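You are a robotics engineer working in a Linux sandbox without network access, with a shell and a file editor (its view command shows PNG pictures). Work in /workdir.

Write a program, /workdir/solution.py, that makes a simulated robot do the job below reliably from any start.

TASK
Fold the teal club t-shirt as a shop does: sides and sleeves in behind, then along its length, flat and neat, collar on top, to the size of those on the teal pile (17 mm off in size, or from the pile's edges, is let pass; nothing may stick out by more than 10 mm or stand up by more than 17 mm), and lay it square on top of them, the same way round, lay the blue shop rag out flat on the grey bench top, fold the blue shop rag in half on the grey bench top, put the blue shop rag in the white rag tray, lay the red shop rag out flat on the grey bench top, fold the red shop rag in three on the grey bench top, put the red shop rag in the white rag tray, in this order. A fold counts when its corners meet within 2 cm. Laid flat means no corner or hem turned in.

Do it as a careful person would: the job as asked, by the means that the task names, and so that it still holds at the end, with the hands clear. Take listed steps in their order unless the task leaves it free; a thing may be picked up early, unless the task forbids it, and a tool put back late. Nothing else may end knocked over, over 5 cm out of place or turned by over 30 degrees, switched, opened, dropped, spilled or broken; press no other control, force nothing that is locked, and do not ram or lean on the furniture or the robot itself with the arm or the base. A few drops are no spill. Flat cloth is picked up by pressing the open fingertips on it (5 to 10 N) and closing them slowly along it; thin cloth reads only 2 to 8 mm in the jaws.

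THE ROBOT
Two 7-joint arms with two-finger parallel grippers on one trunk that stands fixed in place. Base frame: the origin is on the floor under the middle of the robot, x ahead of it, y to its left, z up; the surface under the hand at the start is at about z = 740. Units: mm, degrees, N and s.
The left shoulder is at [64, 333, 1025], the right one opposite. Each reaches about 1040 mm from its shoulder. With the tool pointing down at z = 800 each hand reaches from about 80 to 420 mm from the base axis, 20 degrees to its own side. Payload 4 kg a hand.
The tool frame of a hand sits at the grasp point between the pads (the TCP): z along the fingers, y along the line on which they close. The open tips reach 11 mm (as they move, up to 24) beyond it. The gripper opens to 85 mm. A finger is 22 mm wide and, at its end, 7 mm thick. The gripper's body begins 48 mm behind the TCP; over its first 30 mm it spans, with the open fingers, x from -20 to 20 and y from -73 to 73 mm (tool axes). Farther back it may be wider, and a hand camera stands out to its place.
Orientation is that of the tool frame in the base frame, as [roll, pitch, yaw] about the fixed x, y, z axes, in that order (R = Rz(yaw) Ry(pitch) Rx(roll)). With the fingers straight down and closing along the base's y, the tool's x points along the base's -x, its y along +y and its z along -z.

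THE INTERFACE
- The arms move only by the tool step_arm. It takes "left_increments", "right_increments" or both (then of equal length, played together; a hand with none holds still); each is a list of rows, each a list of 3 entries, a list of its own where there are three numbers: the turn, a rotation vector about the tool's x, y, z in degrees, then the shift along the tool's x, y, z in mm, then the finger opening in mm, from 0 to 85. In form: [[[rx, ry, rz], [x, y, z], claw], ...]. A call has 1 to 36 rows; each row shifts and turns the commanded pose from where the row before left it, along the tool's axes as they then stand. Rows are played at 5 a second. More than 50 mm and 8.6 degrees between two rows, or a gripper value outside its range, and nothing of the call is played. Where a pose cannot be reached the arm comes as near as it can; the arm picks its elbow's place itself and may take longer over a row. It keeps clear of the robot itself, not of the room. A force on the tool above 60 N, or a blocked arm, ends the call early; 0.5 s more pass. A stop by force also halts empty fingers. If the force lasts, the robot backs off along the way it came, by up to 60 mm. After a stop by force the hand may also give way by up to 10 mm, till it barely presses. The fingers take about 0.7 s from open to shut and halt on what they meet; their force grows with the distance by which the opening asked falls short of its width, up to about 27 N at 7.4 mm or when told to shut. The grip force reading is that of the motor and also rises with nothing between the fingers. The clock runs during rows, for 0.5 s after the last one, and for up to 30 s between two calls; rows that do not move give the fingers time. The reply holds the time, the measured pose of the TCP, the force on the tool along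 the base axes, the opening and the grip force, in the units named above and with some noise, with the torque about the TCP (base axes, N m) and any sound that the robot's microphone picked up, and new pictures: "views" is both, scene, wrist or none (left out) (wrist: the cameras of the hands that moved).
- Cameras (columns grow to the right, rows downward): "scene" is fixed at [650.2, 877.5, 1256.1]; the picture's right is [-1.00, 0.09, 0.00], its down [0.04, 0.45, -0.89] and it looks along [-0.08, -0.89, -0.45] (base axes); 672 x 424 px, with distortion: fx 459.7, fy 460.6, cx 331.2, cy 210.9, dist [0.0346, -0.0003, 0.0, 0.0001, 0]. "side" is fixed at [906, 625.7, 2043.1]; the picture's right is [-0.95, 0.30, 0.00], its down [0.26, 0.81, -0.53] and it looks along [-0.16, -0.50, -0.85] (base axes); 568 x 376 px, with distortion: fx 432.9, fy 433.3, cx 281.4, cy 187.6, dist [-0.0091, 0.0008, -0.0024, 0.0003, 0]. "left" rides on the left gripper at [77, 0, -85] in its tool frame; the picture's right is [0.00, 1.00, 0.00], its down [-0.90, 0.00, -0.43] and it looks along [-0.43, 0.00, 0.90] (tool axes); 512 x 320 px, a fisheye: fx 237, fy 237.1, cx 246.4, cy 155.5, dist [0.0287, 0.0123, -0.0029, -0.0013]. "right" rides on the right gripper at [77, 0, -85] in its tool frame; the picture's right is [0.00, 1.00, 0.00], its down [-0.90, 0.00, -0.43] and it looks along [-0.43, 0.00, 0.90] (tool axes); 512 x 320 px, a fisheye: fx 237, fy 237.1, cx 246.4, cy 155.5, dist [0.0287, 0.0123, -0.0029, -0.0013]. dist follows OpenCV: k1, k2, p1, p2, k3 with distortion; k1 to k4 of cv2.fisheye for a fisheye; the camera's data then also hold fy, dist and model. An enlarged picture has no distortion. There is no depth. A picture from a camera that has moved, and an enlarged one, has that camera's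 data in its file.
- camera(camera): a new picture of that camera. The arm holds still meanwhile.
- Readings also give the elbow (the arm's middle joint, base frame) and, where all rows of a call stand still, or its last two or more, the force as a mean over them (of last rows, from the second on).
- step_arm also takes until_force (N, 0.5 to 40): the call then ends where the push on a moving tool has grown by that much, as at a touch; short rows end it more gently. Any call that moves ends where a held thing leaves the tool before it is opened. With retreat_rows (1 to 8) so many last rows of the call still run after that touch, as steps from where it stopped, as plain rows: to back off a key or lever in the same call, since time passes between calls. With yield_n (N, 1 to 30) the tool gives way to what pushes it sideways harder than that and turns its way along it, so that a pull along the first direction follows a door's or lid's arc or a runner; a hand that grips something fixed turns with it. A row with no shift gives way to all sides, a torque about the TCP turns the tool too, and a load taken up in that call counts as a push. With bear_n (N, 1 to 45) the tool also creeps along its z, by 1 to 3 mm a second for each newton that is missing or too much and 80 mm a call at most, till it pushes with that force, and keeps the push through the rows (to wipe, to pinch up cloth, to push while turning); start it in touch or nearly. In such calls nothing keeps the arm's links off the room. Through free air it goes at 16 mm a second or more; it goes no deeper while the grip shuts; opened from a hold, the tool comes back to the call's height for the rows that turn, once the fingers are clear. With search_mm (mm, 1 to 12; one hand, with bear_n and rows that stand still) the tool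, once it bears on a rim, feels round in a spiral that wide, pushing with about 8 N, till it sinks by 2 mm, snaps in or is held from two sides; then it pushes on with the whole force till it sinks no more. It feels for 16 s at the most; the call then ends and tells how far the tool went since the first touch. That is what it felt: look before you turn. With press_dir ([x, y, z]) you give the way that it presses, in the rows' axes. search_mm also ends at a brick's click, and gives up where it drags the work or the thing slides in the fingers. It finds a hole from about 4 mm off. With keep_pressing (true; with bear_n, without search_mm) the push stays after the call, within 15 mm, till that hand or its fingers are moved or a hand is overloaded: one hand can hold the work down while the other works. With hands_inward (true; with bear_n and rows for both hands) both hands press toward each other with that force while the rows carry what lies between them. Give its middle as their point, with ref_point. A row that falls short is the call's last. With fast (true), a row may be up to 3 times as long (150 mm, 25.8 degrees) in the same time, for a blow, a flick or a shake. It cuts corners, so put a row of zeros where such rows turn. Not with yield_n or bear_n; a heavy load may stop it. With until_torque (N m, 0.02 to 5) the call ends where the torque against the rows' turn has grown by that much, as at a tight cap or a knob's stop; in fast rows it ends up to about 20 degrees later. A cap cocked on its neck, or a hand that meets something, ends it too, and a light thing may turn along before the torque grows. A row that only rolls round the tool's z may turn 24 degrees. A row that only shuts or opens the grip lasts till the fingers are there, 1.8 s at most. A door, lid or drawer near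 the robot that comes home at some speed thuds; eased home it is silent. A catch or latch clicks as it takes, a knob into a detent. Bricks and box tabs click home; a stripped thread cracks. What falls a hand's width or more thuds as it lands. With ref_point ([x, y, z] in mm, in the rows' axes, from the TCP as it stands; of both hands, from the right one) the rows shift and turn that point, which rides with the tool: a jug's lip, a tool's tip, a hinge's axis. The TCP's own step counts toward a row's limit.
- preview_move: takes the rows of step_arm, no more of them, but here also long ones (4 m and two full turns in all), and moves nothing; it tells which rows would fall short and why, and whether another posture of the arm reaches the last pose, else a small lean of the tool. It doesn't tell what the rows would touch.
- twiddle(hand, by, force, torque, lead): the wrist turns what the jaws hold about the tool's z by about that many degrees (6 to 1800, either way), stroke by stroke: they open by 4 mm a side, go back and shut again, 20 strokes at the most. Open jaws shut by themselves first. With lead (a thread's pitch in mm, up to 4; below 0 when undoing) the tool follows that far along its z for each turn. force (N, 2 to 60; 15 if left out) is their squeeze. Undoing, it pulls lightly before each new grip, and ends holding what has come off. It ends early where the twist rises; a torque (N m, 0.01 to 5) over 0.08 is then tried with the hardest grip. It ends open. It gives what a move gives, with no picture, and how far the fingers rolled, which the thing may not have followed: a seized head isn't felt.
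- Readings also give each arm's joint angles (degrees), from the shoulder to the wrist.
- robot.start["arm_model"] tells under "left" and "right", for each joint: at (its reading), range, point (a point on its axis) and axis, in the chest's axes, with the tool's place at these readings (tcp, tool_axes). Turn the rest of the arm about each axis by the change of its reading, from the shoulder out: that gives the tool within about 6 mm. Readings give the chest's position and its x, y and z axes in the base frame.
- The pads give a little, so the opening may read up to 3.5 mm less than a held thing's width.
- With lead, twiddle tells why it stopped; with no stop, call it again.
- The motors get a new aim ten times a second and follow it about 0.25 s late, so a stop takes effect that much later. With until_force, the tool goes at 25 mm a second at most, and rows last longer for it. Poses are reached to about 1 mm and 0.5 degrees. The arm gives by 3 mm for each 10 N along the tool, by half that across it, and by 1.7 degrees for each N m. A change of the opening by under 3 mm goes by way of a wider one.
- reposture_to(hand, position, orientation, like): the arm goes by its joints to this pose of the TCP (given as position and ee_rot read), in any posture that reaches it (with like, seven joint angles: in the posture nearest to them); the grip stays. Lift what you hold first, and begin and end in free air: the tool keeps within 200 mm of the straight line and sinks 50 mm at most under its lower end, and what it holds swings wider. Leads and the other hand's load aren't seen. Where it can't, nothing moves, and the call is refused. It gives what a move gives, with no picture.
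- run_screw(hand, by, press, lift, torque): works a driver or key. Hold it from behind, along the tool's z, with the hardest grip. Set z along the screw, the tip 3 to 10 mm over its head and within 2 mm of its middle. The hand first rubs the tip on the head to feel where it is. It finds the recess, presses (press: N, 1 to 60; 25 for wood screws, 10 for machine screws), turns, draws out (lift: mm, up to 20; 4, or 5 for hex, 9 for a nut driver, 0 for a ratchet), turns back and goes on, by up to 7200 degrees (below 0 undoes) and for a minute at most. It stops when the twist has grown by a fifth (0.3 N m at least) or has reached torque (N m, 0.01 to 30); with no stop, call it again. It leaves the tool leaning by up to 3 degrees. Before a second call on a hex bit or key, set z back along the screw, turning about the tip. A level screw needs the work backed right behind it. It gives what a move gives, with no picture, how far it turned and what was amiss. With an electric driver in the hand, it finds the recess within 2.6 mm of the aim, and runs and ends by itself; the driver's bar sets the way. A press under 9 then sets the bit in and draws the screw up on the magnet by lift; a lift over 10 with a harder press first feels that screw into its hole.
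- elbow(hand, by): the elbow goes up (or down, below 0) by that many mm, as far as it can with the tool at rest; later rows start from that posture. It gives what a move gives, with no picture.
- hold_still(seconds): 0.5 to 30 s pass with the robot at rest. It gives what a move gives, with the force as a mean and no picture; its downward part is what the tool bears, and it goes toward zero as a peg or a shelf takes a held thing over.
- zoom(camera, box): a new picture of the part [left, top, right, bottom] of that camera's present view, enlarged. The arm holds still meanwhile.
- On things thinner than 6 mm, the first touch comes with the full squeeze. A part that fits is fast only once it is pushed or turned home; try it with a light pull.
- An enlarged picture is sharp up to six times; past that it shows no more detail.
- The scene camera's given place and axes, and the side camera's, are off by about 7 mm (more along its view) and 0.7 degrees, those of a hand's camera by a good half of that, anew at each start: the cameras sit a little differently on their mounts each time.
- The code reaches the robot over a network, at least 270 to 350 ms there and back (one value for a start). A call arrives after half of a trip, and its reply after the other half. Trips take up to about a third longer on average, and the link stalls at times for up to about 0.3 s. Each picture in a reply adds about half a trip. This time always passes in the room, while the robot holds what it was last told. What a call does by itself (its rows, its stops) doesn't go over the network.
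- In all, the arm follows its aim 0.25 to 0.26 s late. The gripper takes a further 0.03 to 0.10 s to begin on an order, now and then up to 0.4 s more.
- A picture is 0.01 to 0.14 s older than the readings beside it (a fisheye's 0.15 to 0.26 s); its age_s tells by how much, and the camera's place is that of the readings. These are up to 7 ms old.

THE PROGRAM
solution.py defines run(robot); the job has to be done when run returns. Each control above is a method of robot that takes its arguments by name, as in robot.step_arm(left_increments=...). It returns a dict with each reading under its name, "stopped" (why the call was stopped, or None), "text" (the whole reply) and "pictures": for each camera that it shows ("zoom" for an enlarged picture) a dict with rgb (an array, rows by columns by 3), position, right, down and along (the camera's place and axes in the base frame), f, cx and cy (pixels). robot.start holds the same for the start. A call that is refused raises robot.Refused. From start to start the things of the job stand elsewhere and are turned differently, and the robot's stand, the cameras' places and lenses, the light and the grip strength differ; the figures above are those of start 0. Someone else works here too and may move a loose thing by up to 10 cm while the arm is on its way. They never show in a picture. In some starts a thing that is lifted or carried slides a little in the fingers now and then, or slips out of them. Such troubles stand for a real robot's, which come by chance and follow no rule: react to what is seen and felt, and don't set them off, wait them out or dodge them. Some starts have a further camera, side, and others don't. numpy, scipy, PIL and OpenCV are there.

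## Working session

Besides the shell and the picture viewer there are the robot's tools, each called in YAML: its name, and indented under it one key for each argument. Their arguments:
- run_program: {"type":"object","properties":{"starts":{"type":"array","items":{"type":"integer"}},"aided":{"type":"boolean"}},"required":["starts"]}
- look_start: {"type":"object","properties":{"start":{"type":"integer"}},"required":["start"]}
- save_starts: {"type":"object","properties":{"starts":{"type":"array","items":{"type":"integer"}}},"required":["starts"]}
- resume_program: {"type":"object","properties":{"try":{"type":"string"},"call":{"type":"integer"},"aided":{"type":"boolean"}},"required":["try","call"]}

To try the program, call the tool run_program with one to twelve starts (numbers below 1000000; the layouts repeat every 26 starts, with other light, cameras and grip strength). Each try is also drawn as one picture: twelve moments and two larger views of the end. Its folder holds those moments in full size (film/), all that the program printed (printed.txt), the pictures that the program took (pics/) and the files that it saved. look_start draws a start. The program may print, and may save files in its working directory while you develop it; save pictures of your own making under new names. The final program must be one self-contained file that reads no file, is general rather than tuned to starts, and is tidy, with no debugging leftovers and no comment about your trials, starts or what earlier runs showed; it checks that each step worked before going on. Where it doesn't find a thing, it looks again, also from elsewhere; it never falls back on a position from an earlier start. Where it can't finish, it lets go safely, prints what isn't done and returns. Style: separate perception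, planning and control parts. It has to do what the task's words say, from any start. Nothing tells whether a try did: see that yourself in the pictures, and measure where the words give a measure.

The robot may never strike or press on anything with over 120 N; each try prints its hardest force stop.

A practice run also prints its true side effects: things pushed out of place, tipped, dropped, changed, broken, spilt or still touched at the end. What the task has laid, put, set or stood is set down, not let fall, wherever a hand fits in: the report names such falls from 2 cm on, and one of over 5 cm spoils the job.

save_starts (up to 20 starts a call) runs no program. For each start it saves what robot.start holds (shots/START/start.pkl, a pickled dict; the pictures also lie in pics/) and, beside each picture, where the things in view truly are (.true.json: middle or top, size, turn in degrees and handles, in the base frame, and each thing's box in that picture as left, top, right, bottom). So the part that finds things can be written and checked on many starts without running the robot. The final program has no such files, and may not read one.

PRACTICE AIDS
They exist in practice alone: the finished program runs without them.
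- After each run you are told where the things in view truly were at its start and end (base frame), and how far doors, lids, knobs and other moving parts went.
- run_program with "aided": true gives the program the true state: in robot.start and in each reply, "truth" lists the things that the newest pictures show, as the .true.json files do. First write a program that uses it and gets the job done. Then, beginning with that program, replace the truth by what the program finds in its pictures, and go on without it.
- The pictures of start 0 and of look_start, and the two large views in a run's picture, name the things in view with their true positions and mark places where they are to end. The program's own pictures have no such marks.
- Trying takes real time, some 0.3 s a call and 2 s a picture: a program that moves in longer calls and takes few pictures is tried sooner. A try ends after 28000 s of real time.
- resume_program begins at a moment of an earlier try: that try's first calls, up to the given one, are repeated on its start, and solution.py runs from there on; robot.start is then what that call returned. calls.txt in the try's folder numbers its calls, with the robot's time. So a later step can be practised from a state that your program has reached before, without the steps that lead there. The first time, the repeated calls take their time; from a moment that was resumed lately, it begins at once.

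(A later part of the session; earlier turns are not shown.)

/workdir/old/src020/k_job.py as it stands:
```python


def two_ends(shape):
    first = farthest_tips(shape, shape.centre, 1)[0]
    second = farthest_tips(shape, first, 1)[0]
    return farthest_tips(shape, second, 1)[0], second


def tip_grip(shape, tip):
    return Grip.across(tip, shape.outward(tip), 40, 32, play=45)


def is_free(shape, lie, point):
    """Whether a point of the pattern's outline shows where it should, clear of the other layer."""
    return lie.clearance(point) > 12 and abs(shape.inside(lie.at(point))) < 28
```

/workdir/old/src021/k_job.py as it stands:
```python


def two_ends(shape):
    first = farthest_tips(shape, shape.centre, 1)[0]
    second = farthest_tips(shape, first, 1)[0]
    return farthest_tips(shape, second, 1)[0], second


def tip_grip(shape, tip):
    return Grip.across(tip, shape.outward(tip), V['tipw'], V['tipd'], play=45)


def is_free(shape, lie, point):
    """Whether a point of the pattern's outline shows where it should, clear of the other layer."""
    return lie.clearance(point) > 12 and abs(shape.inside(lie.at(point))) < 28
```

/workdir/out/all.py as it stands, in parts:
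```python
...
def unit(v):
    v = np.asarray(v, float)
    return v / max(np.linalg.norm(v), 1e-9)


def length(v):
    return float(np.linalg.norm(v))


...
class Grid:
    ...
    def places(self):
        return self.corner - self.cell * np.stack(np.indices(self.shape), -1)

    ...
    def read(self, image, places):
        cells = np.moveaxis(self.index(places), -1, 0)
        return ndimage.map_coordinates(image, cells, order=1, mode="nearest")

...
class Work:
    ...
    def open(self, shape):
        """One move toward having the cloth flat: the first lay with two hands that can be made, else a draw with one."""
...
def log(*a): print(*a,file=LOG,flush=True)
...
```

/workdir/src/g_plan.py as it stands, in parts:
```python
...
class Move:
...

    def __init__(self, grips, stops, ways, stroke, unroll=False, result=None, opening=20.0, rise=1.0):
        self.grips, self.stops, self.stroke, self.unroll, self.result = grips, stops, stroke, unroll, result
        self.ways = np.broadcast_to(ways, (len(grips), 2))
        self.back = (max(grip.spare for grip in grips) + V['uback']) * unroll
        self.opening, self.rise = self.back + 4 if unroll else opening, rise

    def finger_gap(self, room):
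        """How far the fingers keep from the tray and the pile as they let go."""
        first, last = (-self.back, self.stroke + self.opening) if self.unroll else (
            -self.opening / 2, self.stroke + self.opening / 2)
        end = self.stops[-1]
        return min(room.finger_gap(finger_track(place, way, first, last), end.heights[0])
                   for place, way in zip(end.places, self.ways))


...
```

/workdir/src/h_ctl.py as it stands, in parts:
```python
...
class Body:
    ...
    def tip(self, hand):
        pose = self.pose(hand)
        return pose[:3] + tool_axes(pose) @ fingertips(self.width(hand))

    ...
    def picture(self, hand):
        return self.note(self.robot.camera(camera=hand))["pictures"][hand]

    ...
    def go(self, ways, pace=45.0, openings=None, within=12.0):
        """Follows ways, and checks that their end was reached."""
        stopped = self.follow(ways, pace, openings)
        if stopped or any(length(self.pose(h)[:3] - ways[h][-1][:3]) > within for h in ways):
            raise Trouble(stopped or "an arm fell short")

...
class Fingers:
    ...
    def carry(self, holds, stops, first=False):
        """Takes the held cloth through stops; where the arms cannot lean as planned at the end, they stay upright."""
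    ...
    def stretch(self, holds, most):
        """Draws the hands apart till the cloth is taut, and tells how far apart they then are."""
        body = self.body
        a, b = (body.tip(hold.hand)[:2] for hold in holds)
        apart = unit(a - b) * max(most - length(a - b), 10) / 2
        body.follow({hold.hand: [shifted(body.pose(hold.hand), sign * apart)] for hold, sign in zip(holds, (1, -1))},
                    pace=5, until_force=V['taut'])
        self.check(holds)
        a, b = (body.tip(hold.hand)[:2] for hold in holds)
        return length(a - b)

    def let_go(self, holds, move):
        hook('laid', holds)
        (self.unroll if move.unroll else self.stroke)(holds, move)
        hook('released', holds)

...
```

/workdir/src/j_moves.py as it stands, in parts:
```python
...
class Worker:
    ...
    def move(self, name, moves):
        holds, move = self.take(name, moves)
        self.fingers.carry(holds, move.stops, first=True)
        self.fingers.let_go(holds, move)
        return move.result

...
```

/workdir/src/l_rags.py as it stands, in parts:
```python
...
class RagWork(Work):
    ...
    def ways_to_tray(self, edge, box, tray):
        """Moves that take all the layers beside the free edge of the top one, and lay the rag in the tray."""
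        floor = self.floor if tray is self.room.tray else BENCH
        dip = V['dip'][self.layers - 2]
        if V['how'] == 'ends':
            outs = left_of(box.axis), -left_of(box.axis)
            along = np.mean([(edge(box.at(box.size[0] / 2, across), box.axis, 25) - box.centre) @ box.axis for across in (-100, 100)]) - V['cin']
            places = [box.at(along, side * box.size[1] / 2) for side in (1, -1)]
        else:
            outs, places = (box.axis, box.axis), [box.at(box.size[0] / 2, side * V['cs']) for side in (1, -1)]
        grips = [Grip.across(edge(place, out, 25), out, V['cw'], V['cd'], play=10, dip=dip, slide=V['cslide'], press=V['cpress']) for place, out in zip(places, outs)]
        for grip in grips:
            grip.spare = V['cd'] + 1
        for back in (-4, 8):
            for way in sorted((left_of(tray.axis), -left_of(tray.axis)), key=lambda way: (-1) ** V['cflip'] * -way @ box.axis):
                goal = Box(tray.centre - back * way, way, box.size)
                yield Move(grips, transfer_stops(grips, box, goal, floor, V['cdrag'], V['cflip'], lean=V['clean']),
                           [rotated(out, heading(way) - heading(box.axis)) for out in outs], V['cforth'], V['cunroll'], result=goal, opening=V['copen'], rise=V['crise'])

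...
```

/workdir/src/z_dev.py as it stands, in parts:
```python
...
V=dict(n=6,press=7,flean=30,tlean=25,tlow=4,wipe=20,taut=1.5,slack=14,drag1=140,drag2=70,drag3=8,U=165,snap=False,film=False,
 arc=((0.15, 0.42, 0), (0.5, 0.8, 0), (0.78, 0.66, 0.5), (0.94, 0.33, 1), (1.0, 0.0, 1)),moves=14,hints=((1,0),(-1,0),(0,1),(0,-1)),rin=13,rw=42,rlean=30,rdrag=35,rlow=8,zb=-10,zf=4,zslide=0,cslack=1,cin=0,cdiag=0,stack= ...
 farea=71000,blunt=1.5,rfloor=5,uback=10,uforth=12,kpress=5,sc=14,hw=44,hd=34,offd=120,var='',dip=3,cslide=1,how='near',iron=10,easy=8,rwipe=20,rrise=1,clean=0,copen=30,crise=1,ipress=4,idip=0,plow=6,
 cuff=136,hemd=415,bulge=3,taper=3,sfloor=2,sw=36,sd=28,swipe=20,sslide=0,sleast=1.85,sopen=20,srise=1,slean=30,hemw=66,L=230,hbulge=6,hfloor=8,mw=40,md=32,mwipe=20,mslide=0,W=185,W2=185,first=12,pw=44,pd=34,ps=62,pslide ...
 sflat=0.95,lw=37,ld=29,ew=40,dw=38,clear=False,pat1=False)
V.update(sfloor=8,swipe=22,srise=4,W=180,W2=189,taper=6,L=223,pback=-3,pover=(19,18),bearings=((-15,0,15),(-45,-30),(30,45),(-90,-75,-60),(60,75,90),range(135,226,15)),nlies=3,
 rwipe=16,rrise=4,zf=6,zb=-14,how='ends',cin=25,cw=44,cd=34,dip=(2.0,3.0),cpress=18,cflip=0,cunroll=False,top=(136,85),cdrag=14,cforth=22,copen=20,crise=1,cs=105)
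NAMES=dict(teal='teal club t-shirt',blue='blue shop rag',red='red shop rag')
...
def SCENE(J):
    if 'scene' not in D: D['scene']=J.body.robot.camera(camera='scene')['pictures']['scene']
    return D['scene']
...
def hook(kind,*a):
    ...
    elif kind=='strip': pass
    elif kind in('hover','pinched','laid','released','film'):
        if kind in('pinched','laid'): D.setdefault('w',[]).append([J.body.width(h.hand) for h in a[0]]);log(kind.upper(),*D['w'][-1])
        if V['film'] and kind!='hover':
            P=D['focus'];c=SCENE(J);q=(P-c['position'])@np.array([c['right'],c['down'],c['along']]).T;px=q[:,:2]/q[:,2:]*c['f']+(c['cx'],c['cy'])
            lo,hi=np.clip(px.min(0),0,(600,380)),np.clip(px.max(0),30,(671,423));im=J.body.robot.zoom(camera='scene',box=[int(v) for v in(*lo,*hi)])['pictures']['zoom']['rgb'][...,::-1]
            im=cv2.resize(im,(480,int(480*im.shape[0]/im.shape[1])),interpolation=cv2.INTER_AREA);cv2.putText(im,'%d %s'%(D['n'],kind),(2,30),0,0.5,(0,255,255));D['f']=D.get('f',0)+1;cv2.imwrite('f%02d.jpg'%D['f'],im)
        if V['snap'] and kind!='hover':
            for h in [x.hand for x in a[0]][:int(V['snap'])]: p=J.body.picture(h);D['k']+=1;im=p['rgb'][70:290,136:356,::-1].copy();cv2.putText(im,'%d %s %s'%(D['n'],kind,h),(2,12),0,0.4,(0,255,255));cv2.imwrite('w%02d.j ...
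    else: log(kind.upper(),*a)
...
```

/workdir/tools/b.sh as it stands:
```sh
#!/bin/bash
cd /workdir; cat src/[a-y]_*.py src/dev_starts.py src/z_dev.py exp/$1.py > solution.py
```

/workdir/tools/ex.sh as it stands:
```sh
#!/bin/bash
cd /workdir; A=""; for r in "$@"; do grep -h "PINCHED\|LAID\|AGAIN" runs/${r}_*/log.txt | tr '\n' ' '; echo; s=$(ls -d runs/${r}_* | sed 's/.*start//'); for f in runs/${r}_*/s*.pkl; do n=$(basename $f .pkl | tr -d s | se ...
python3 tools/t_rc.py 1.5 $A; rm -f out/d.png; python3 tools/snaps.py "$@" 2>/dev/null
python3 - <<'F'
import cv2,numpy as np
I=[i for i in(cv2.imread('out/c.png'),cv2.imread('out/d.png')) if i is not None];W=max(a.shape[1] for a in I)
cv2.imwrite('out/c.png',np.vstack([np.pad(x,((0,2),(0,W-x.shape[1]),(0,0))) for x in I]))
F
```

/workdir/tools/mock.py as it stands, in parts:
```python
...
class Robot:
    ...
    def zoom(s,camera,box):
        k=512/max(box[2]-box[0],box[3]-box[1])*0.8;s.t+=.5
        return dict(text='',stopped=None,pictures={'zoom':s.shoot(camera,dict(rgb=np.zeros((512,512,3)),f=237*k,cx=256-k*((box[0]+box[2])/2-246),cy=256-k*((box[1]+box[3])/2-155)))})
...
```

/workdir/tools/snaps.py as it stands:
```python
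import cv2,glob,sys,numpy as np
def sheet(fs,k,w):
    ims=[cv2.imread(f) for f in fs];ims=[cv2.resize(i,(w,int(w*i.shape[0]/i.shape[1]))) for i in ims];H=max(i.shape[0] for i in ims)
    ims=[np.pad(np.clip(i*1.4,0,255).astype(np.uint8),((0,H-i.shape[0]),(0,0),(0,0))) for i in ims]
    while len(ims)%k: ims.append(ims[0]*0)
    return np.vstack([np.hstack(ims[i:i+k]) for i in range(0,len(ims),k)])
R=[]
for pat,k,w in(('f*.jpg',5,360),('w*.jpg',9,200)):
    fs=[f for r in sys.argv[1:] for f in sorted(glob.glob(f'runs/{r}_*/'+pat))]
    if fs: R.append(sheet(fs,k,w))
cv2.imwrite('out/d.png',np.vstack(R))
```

View /workdir/out/c.png

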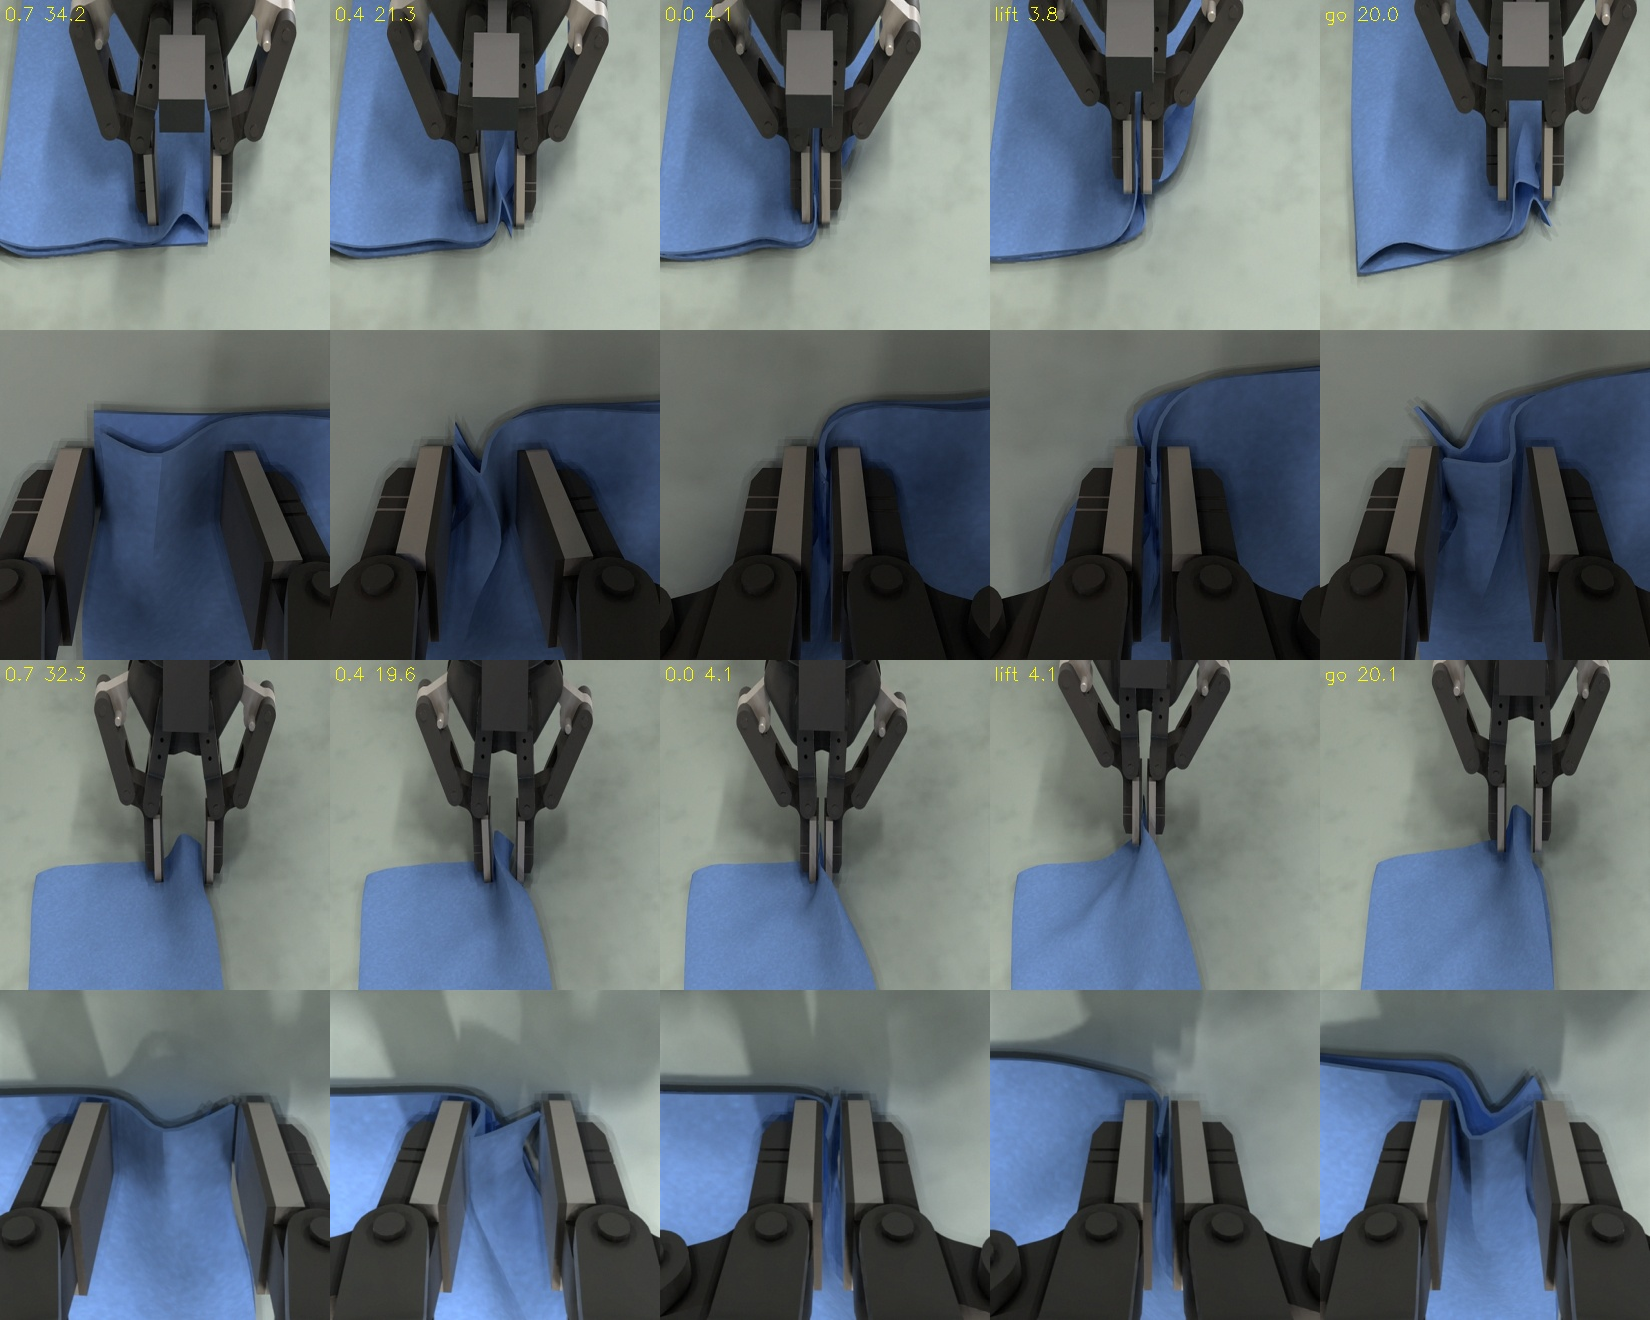

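```bash
cd /workdir; python3 - <<'E'
import glob,re,numpy as np
for d in sorted(glob.glob('runs/043_start*'))+sorted(glob.glob('runs/03[3-9]_*'))+sorted(glob.glob('runs/04[0-25]_*')):
    L=open(d+'/log.txt').read().split('\n');on=False
    for l in L:
        if l.startswith('VAR'): var=l[4:]
        if l.startswith('PLAN put'): on=True;o=[];
        if on:
            m=re.findall(r'[lr] \[(.*?)\] F\[(.*?)\] w([\d.]+)',l)
            if len(m)==2:
                P=np.array([[float(v) for v in a[0].split()] for a in m]);F=np.array([[float(v) for v in a[1].split()] for a in m]);u=(P[0]-P[1])/np.linalg.norm(P[0]-P[1])
                o.append('%.0f (T%.1f %.1f; %s %s)'%(np.linalg.norm(P[0,:2]-P[1,:2]),-F[0]@u,F[1]@u,m[0][2],m[1][2]))
            if l.startswith('LAID'): on=False;print(d[5:],var,*o[-4:][-3 if len(o)<4 or 1 else 0:])
E
```

```text
043_start0 T2.1.tray 213 (T-0.2 -0.5; 2.9 2.6) 217 (T-0.2 -0.2; 2.9 2.6) 219 (T0.1 0.6; 2.9 2.6)
043_start0 T2.2.tray 187 (T2.2 -1.4; 7.4 5.1) 190 (T0.4 1.4; 7.5 3.4) 190 (T-0.7 -0.3; 7.5 3.4)
043_start1 T2.2.tray 190 (T-0.3 -1.4; 6.3 3.7) 185 (T-0.2 0.0; 4.8 3.0) 184 (T-0.6 -0.9; 4.8 3.0)
043_start1 T3.2.tray 198 (T-1.5 -1.2; 4.3 4.3) 195 (T-0.3 -0.5; 4.0 4.3) 193 (T0.1 0.7; 4.0 4.3)
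043_start11 T2.0.tray 206 (T-1.7 -2.2; 8.1 9.7) 202 (T-0.1 -0.8; 7.6 2.7) 205 (T-0.8 -0.3; 7.6 2.7)
043_start14 T2.1.tray 202 (T2.3 3.0; 3.6 3.8) 210 (T1.3 0.7; 2.6 3.2) 209 (T2.2 2.7; 3.3 4.1)
043_start15 T2.2.tray 187 (T-2.6 -1.6; 3.8 6.9) 183 (T0.1 -0.3; 3.8 6.9) 181 (T-0.1 0.7; 3.8 6.9)
043_start19 T2.0.tray 211 (T-1.4 -1.8; 6.4 3.6) 209 (T0.9 0.1; 5.8 3.6) 206 (T-0.6 -0.5; 5.8 3.6)
043_start19 T3.1.tray 205 (T2.4 1.4; 3.3 4.0) 222 (T2.8 1.8; 2.6 4.0) 220 (T2.8 1.6; 2.6 4.0)
043_start2 T2.0.tray 210 (T-1.3 -1.4; 3.6 6.4) 208 (T0.1 -0.0; 3.6 2.6) 207 (T-0.6 -0.2; 3.6 2.6)
043_start2 T3.1.tray 215 (T1.6 0.8; 2.7 4.7) 218 (T0.9 -0.5; 2.7 4.6) 219 (T-0.1 -0.5; 2.7 5.2)
043_start2 T2.1.0 208 (T0.3 0.4; 50.1 50.2) 204 (T1.6 -0.1; 3.3 3.1) 210 (T3.2 2.6; 3.3 3.1)
043_start3 T2.1.tray 214 (T0.2 1.0; 3.2 3.8) 217 (T1.1 -0.2; 3.2 3.8) 221 (T1.4 1.7; 3.2 3.8)
043_start3 T2.0.tray 213 (T0.1 -2.0; 2.9 3.2) 206 (T0.1 -1.1; 2.9 3.2) 209 (T0.7 0.0; 2.9 3.2)
043_start3 T3.0.tray 214 (T-1.7 -2.6; 7.8 6.1) 208 (T0.5 0.2; 7.8 2.3) 210 (T0.0 0.3; 7.8 2.3)
043_start5 T2.2.tray 190 (T-1.9 -1.7; 7.0 6.5) 190 (T0.4 -0.1; 2.8 6.5) 198 (T-0.1 -0.1; 2.8 6.5)
043_start5 T2.0.tray 214 (T-2.3 -2.0; 10.4 3.0) 207 (T-0.1 -0.5; 10.4 2.8) 214 (T0.5 0.1; 9.7 2.8)
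043_start7 T2.1.tray 212 (T-0.2 0.4; 3.3 6.7) 223 (T0.2 0.3; 2.8 6.0) 222 (T1.1 2.6; 3.1 5.2)
043_start8 T2.1.tray 205 (T1.1 2.0; 5.6 3.4) 212 (T2.7 3.0; 3.1 3.0) 212 (T2.1 2.3; 3.7 3.0)
043_start9 T2.0.tray 219 (T-1.4 -1.4; 3.5 4.0) 210 (T-0.4 0.3; 3.5 2.3) 211 (T-1.0 0.8; 3.5 2.3)
043_start9 T3.0.tray 213 (T-2.2 0.5; 3.6 2.7) 209 (T-0.9 -0.4; 3.1 2.2) 210 (T-0.5 0.9; 3.5 2.2)
033_start8 T3.0 261 (T0.1 0.7; 44.3 44.2) 218 (T-1.9 -1.3; 8.9 4.3) 210 (T-2.4 0.2; 2.7 3.5)
033_start8 T3.1 262 (T-0.4 0.1; 44.5 44.5) 219 (T-1.1 -1.5; 3.3 4.4) 211 (T-0.6 -1.3; 3.3 3.2)
033_start8 T3.2 264 (T-0.0 0.2; 44.2 44.3) 222 (T-2.2 -1.8; 8.0 3.0) 211 (T-1.0 -0.6; 4.6 3.0)
034_start8 T2.0 258 (T-0.8 -0.4; 44.4 44.5) 214 (T-1.4 -1.6; 3.3 2.7) 206 (T-0.0 -0.3; 2.7 2.7)
034_start8 T2.1 191 (T-2.5 -2.4; 3.9 3.0) 191 (T-0.5 -0.2; 3.9 3.0) 191 (T-0.1 0.4; 3.9 3.0)
034_start8 T2.2 187 (T0.1 -1.5; 4.6 3.7) 187 (T0.1 0.2; 4.6 3.7) 186 (T-0.7 -0.3; 4.6 3.7)
035_start8 T3.0 271 (T0.6 0.7; 44.5 43.9) 227 (T-0.7 -1.9; 3.8 3.5) 220 (T-1.0 -0.8; 3.2 2.4)
036_start8 T2.0 213 (T-2.0 -2.0; 2.4 3.3) 206 (T-0.4 0.4; 2.4 3.0) 205 (T0.3 0.9; 2.4 3.0)
036_start8 T2.1 208 (T-2.1 -2.4; 2.9 2.7) 199 (T-0.3 0.9; 2.9 2.7) 200 (T-0.6 0.9; 2.9 2.7)
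037_start8 T3.0 265 (T-0.2 0.8; 43.5 44.6) 222 (T-0.7 -2.3; 2.9 6.4) 210 (T-0.8 -0.9; 2.9 2.8)
037_start8 T3.1 247 (T-0.6 0.0; 44.0 44.5) 205 (T-0.6 -0.8; 3.0 3.8) 200 (T1.1 1.0; 3.0 3.8)
038_start8 T3.0 221 (T-1.8 -2.2; 7.4 2.4) 212 (T-0.0 0.1; 2.7 2.4) 210 (T0.0 -0.2; 2.7 2.4)
039_start8 T2.0 213 (T-1.8 -2.4; 6.1 2.9) 203 (T-0.2 -0.3; 5.8 2.6) 203 (T-1.2 -0.4; 5.8 2.6)
040_start8 T3.0 263 (T-1.3 -0.3; 44.2 44.2) 219 (T-1.9 -1.8; 4.1 3.7) 211 (T-1.1 0.2; 3.2 2.9)
041_start8 T2.0 210 (T-1.2 -1.8; 2.5 2.7) 204 (T0.3 1.0; 2.5 2.6) 203 (T-0.1 0.3; 2.5 2.6)
042_start8 T3.0 271 (T0.4 0.9; 46.4 46.5) 223 (T-1.5 0.1; 3.4 1.8) 218 (T-1.3 0.1; 3.3 3.3)
042_start8 T3.1 247 (T0.6 0.3; 46.1 46.3) 201 (T-2.2 0.1; 7.8 2.8) 197 (T-1.1 -0.1; 2.4 2.8)
045_start8 T2.0 218 (T0.3 -0.2; 4.0 4.9) 231 (T0.8 0.8; 3.0 3.2) 232 (T-1.5 -1.3; 2.7 4.3)
```

```bash
cd /workdir; python3 - <<'E'
def sub(f,a,b,n=1):
    s=open(f).read();assert s.count(a)>=1,(f,a);open(f,'w').write(s.replace(a,b) if n==0 else s.replace(a,b,n))
sub('src/g_plan.py',"result=None, opening=20.0, rise=1.0):\n","result=None, opening=20.0, rise=1.0, slack=0.0):\n        self.slack = slack\n")
sub('src/g_plan.py',"""    def finger_gap(self, room):
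        \"\"\"How far the fingers keep from the tray and the pile as they let go.""","""    def spanning(self, span):
        \"\"\"The stops for hands that took the cloth so far apart; on the way they leave it slack.\"\"\"
        stops = [copy.copy(stop) for stop in self.stops]
        for stop in stops:
            apart = unit(stop.places[0] - stop.places[1]) * (span - (V['lslack'] if stop is stops[-1] else self.slack))
            stop.places = stop.places.mean(0) + np.outer((0.5, -0.5), apart)
        return stops

    def finger_gap(self, room):
        \"\"\"How far the fingers keep from the tray and the pile as they let go.""")
sub('src/j_moves.py',"""        self.fingers.carry(holds, move.stops, first=True)
        self.fingers.let_go(holds, move)
        return move.result""","""        self.fingers.carry(holds, move.spanning(self.fingers.span()) if move.slack else move.stops, first=True)
        self.fingers.let_go(holds, move)
        return move.result""")
sub('src/h_ctl.py',"""        a, b = (body.tip(hold.hand)[:2] for hold in holds)
        return length(a - b)
""","""        return self.span()

    def span(self):
        return length((self.body.tip("left") - self.body.tip("right"))[:2])
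""")
sub('src/l_rags.py',"rise=V['crise'])","rise=V['crise'], slack=V['cslack'])")
sub('src/z_dev.py',"cpress=18,","cpress=12,cslack=8,lslack=2,")
sub('src/z_dev.py',"""            for h in [x.hand for x in a[0]][:int(V['snap'])]: p=J.body.picture(h);D['k']+=1;im=p['rgb'][70:290,136:356,::-1].copy();cv2.putText(im,'%d %s %s'%(D['n'],kind,h),(2,12),0,0.4,(0,255,255));cv2.imwrite('w%02d.jpg'%D['k'],im)""",
"""            P=J.body.tip('left') if kind!='released' else D['P'];D['P']=P;c=SCENE(J);q=(P+(0,0,8)-c['position'])@np.array([c['right'],c['down'],c['along']]).T;m=q[:2]/q[2]*c['f']+(c['cx'],c['cy'])
            im=J.body.robot.zoom(camera='scene',box=[int(v) for v in(*(m-36),*(m+36))])['pictures']['zoom']['rgb'][...,::-1];im=np.clip(cv2.resize(im,(300,300),interpolation=cv2.INTER_AREA)*1.2,0,255).astype(np.uint8)
            D['k']+=1;cv2.putText(im,'%d %s'%(D['n'],kind),(2,14),0,0.5,(0,255,255));cv2.imwrite('w%02d.jpg'%D['k'],im)""")
sub('tools/snaps.py',"('w*.jpg',9,200)","('w*.jpg',6,300)")
E
cat > exp/spec.txt <<'E'
dict(n=2,how='edge',cw=48,cd=37,cs=116,cunroll=True,cforth=12,clean=0,reps=3,snap=2,dip=(2.5,3.5))
dict(n=2,how='edge',cw=48,cd=37,cs=116,cflip=1,cforth=30,clean=25,crise=2,reps=3,snap=2,dip=(2.5,3.5))
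dict(n=3,how='edge',cw=48,cd=37,cs=116,cunroll=True,cforth=12,clean=0,reps=2,snap=2,dip=(2.5,3.5))
E
echo 0 > exp/count; tools/b.sh e26
```

```text
(no output)
```

resume_program:
  try: "026_start8"
  call: 72
  aided: true

```text
start 8: the program ran to its end; ended at 194 s after 3 calls; force stops 0; side effects: none; picture: runs/047_start8/film.png
truly, at the start (base frame, mm): teal club t-shirt middle [430.0, 137.0, 772.0], its own corners (two of the hem, then the upper outer ends) [[428.0, 216.0, 741.0], [434.0, 144.0, 741.0], [330.0, 91.0, 741.0], [509.0, 189.0, 741.0]], the middle of its top edge [405.0, 54.0, 745.0], 21% lying open; blue shop rag middle [636.0, 497.0, 765.0], its own corners [[679.0, 426.0, 741.0], [665.0, 538.0, 741.0], [529.0, 528.0, 786.0], [575.0, 391.0, 750.0]], 27% lying open; grey bench top top [610.0, 90.0, 740.0], turned -90.0 degrees; white rag tray top [328.0, -214.0, 744.0], turned 87.0 degrees; red shop rag middle [587.0, -344.0, 761.0], its own corners [[575.0, -344.0, 741.0], [520.0, -306.0, 761.0], [517.0, -348.0, 768.0], [706.0, -402.0, 752.0]], 22% lying open; white rag tray middle [328.0, -214.0, 754.0], turned 87.0 degrees
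truly, at the end (base frame, mm): teal club t-shirt middle [817.0, 67.0, 754.0], its own corners (two of the hem, then the upper outer ends) [[801.0, 102.0, 748.0], [759.0, -142.0, 742.0], [823.0, -85.0, 757.0], [853.0, 268.0, 741.0]], the middle of its top edge [896.0, 40.0, 742.0], 40% lying open; blue shop rag middle [513.0, 126.0, 741.0], its own corners [[634.0, 279.0, 741.0], [370.0, 248.0, 743.0], [390.0, -24.0, 741.0], [662.0, 3.0, 748.0]], 100% lying open; grey bench top top [610.0, 90.0, 740.0], turned -90.0 degrees; white rag tray top [328.0, -214.0, 744.0], turned 87.0 degrees; red shop rag middle [587.0, -344.0, 761.0], its own corners [[575.0, -344.0, 741.0], [520.0, -306.0, 761.0], [517.0, -348.0, 768.0], [706.0, -402.0, 752.0]], 22% lying open; white rag tray middle [328.0, -214.0, 754.0], turned 87.0 degrees
{'n': 2, 'how': 'edge', 'cw': 48, 'cd': 37, 'cs': 116, 'cunroll': True, 'cforth': 12, 'clean': 0, 'reps': 3, 'snap': 2, 'dip': (2.5, 3.5)}
lf.take(name, moves)
                  ~~~~~~~~~^^^^^^^^^^^^^
  File "solution.py", line 1716, in take
    raise NoWay(f"the hands cannot {name}")
<run_path>.NoWay: the hands cannot fold the blue rag
```

resume_program:
  try: "026_start8"
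  call: 72
  aided: true

```text
start 8: the program ran to its end; ended at 244 s after 22 calls; force stops 0; side effects: none; picture: runs/048_start8/film.png
truly, at the start (base frame, mm): teal club t-shirt middle [430.0, 137.0, 772.0], its own corners (two of the hem, then the upper outer ends) [[428.0, 216.0, 741.0], [434.0, 144.0, 741.0], [330.0, 91.0, 741.0], [509.0, 189.0, 741.0]], the middle of its top edge [405.0, 54.0, 745.0], 21% lying open; blue shop rag middle [636.0, 497.0, 765.0], its own corners [[679.0, 426.0, 741.0], [665.0, 538.0, 741.0], [529.0, 528.0, 786.0], [575.0, 391.0, 750.0]], 27% lying open; grey bench top top [610.0, 90.0, 740.0], turned -90.0 degrees; white rag tray top [328.0, -214.0, 744.0], turned 87.0 degrees; red shop rag middle [587.0, -344.0, 761.0], its own corners [[575.0, -344.0, 741.0], [520.0, -306.0, 761.0], [517.0, -348.0, 768.0], [706.0, -402.0, 752.0]], 22% lying open; white rag tray middle [328.0, -214.0, 754.0], turned 87.0 degrees
truly, at the end (base frame, mm): teal club t-shirt middle [817.0, 67.0, 754.0], its own corners (two of the hem, then the upper outer ends) [[801.0, 102.0, 748.0], [759.0, -142.0, 742.0], [823.0, -85.0, 757.0], [853.0, 268.0, 741.0]], the middle of its top edge [896.0, 40.0, 742.0], 40% lying open; blue shop rag middle [529.0, 135.0, 746.0], its own corners [[576.0, 260.0, 749.0], [603.0, 269.0, 753.0], [643.0, -1.0, 753.0], [394.0, 67.0, 745.0]], 67% lying open; grey bench top top [610.0, 90.0, 740.0], turned -90.0 degrees; white rag tray top [328.0, -214.0, 744.0], turned 87.0 degrees; red shop rag middle [587.0, -344.0, 761.0], its own corners [[575.0, -344.0, 741.0], [520.0, -306.0, 761.0], [517.0, -348.0, 768.0], [706.0, -402.0, 752.0]], 22% lying open; white rag tray middle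 [328.0, -214.0, 754.0], turned 87.0 degrees; folded club t-shirt middle [465.0, 477.0, 771.0], turned -90.0 degrees
{'n': 2, 'how': 'edge', 'cw': 48, 'cd': 37, 'cs': 116, 'cflip': 1, 'cforth': 30, 'clean': 25, 'crise': 2, 'reps': 3, 'snap': 2, 'dip': (2.5, 3.5)}
fold [2.2 2.2] [137.5 276.4] 215.1
T 0 [ 28.5 258.1] [198.  262.4] off [-11.5   6.1] h 34.0 242.7 [[3.9, 3.4], [2.6, 3.7]]
```

```bash
cd /workdir; tools/ex.sh 047 048
```

```text
PINCHED 2.4 2.4 LAID 2.4 2.4 PINCHED 3.9 3.4 LAID 2.6 3.7 
```

View /workdir/out/c.png

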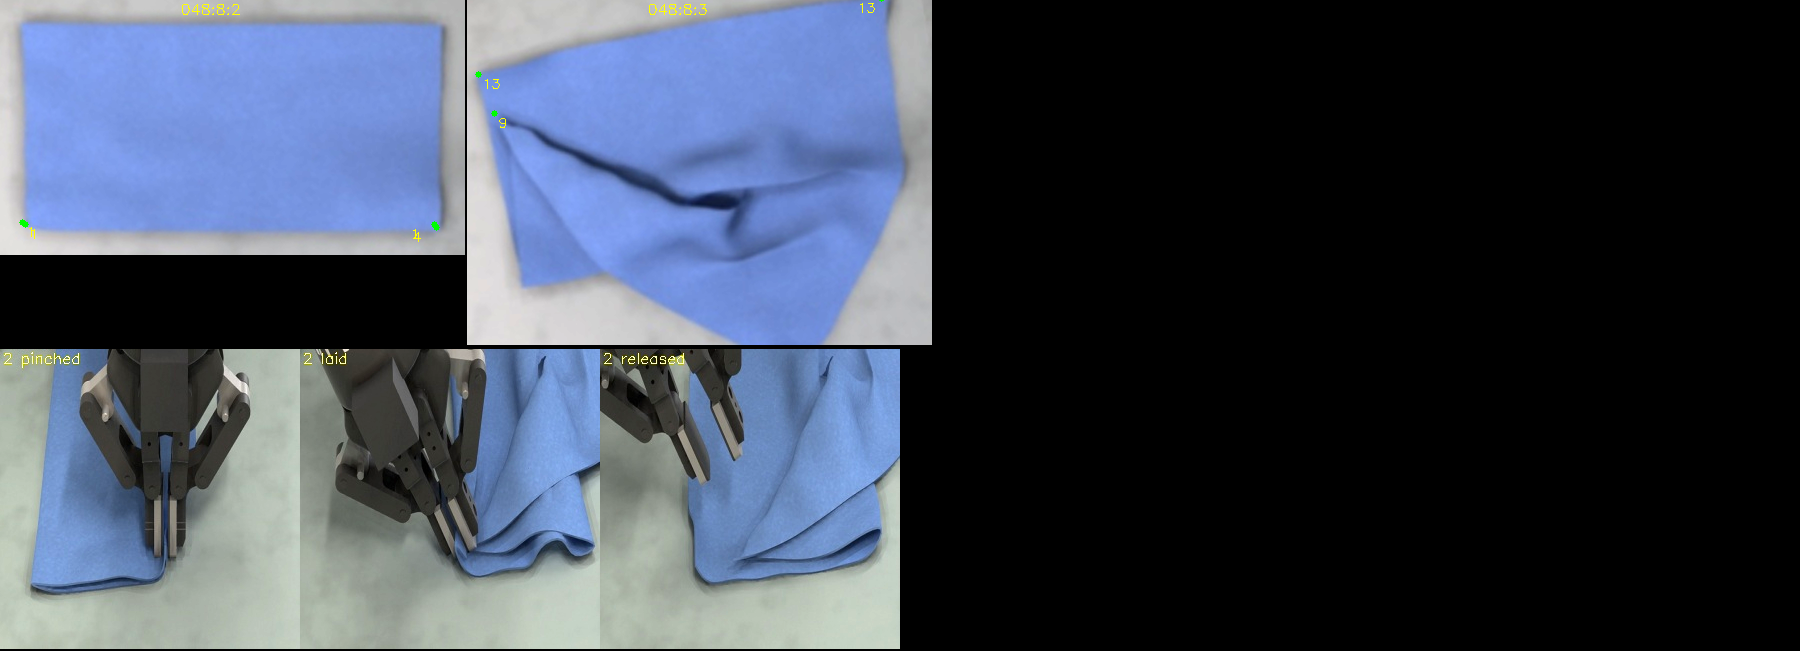

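```bash
cd /workdir; grep -v "^LOOK" runs/048_start8/log.txt | tail -16 | cut -c1-220; grep -n "pw\|pd'" src/k_job.py | cut -c1-200; sed -n '/def fold(self/,$p' src/k_job.py
```

```text
PLAN put #10 r [539.  11.] [275.   2.   0.] -> [593.  12.] [280. -15.   2.] l [517. 243.] [95.  2.  0.] -> [554. 240.] [100. -25.  -4.]
  #11 step_arm 15  t 220.7 l [530 244 769] F[ 0.4 -0.5  0.2] w48.5 q[-18  53 -47] r [553  12 769] F[0.9 0.9 1.3] w48.3 q[ 26  56 -18]
  #12 step_arm 11 {'bear_n': 12} t 223.7 l [554 244 766] F[-2.4 -0.8 13.2] w3.4 q[-17  55 -46] r [576  16 766] F[-3.6 -0.5 14.3] w3.9 q[ 26  58 -18]
PINCHED 3.9 3.4
  #13 camera scene  t 
  #14 zoom scene  t 
  #15 step_arm 36  t 232.6 l [533 232 801] F[-0.2 -0.2  0.2] w3.1 q[-14  66 -51] r [568   9 799] F[-0.1  0.3 -0.4] w2.6 q[ 24  71 -22]
  #16 step_arm 4  t 234.2 l [563 241 765] F[-2.   0.3  5.2] w3.7 q[-12  72 -48] r [598  11 766] F[-3.5 -0.8  9.3] w2.6 q[ 23  74 -22]
LAID 2.6 3.7
  #17 zoom scene  t 
  #18 step_arm 7  t 237.9 l [594 247 819] F[ 0.8 -0.8  0.3] w20.3 q[-10  70 -48] r [628  16 816] F[-0.5 -0.3  0.6] w19.7 q[ 27  82 -21]
  #19 zoom scene  t 
  #20 step_arm 15  t 242.7 l [ 463  120 1043] F[-0.4 -0.6  0.4] w85.1 q[  2  18 -39] r [ 389 -378 1081] F[0.9 0.8 0.3] w85.4 q[-25   4 -17]
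  #21 camera left  t 
  #22 zoom left  t 
BOX [531.5 124.7] -2.3 [198.  262.4] [36.1 16.8] [-27.6  -6.8 -35.7 -26.1]
66:    return [Grip.across(edge(packet.at(packet.size[0] / 2, across), packet.axis, 25), packet.axis, V['pw'], V['pd'], play=20, slide=V['pslide'], dip=V['pdip'])
74:        yield Move(grips, transfer_stops(grips, packet, goal, PILE_TOP + V['pfloor'], 8, True, lean), goal.axis, V['pwipe'], result=goal, opening=30)
    def fold(self, shape, lie):
        """Folds the flat shirt; gives its shape and its box, whose axis points away from the collar."""
        worker, out = self.worker, left_of(direction(lie.angle))
        worker.move("fold the first side", side_folds(shape.edge, lie, 1, lie.at((0, V['W'] / 2)), out))
        shape = self.eyes.look("teal")
        crease = np.array([shape.edge(lie.at((down, V['W'] / 2 - 10)), out, 50) for down in np.linspace(70, 400, 12)])
        hook('crease', (crease - lie.origin) @ out)
        down = rotated(unit(crease[6:10].mean(0) - crease[:4].mean(0)), math.degrees(V['taper'] / 280))
        moved = shape.refit(SHIRT, [*lie.origin, lie.angle, heading(out), V['W'] / 2])
        hook('fit', shape, moved, lie, moved)
        if moved.score > 0.92 and abs(wrap(moved.angle - lie.angle)) < 15:
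            hook('moved', (moved.origin - lie.origin) @ out, moved.angle - lie.angle)
            lie = moved
        worker.move("fold the second side", side_folds(shape.edge, lie, -1, crease[:5].mean(0) - left_of(down) * V['W2'], -left_of(down)))
        shape = self.eyes.look("teal", z=BENCH + 6)
        strip = shape.box(-down)
        hook('box', strip, strip.overhang(shape.rim))
        self.require(170 < strip.size[1] < 200 and strip.overhang(shape.rim)[1] < 16 and strip.size[0] > 400,
                     "the t-shirt's sides are not folded neatly", self.taking_up(shape, strip.at(strip.size[0] / 2 - 130, 0)))
        strip = strip.reaching(shape.rim)
        worker.move("fold the hem up", hem_folds(shape.edge, strip))
        return self.look_at_packet(Box(strip.at((strip.size[0] - V['L']) / 2, 0), -strip.axis, (V['L'], V['W'])))

    def look_at_packet(self, expected):
        """The packet's shape and its box, whose axis points to its fold."""
        shape = self.eyes.look("teal", expected.outline(), z=BENCH + 10)
        box = shape.box(-expected.axis).reaching(shape.rim)
        hook('box', box, box.overhang(shape.rim))
        self.require(207 < box.size[0] < 238 and 173 < box.size[1] < 202 and box.overhang(shape.rim).max() < 14,
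                     "the t-shirt is not folded neatly to size", self.taking_up(shape, box.at(30, 0)))
        return shape, Box(box.centre, -box.axis, box.size)

    def turns(self, shape, packet):
        """Moves that put the packet down elsewhere on the bench; first those to where it can go on the pile from."""
        grips, pile = fold_grips(shape.edge, packet), self.room.pile

        def bother(places, bearing):
            return (0.4 * np.linalg.norm(places - self.HOME, axis=1) + abs(wrap(bearing - heading(pile.axis)))
                    + 3 * max(abs(wrap(bearing - heading(packet.axis))) - 90, 0))

        footprint = cover_points(Box((0, 0), (1, 0), packet.size + 60).outline())
        goals = [Box(place, direction(bearing), packet.size) for place, bearing, _ in
                 itertools.islice(self.room.placings("teal", footprint, range(0, 360, 15), bother), 8)]
        handy = (goal for goal in goals if self.worker.cost(pile_transfers(as_planned, goal, pile)) < math.inf)
        for goal in itertools.chain(handy, goals):
            yield Move(grips, transfer_stops(grips, packet, goal, BENCH + 4, 8), goal.axis, 20, result=goal, opening=30)

    def put_away(self, shape, packet):
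        pile = self.eyes.pile()
        for _ in range(3):
            if self.worker.cost(pile_transfers(shape.edge, packet, pile)) < math.inf:
                break
            shape, packet = self.look_at_packet(self.worker.move("turn the t-shirt", self.turns(shape, packet)))
        self.worker.move("put the t-shirt on the pile", pile_transfers(shape.edge, packet, pile))
        self.worker.pat([pile.at(*spot) for spot in self.PATS], PILE_TOP + 3)
        shape = self.look_at_pile()
        self.require(shape.printed and (pile.overhang(shape.rim) < V['pover']).all(),
                     "the t-shirt does not lie square on the pile", self.taking_up(shape, pile.at(80, -62)))
        del self.room.cloths["teal"]

    def look_at_pile(self):
        pile = self.room.pile
        shape = self.eyes.look("teal", pile.outline(10), z=PILE_TOP + 12, with_pile=True)
        local = pile.local(shape.rim)
        hook('box', Box(pile.at(*(local.max(0) + local.min(0)) / 2), pile.axis, np.ptp(local, axis=0)), local.min(0), local.max(0), pile.centre, heading(pile.axis), pile.size)
        return shape
```

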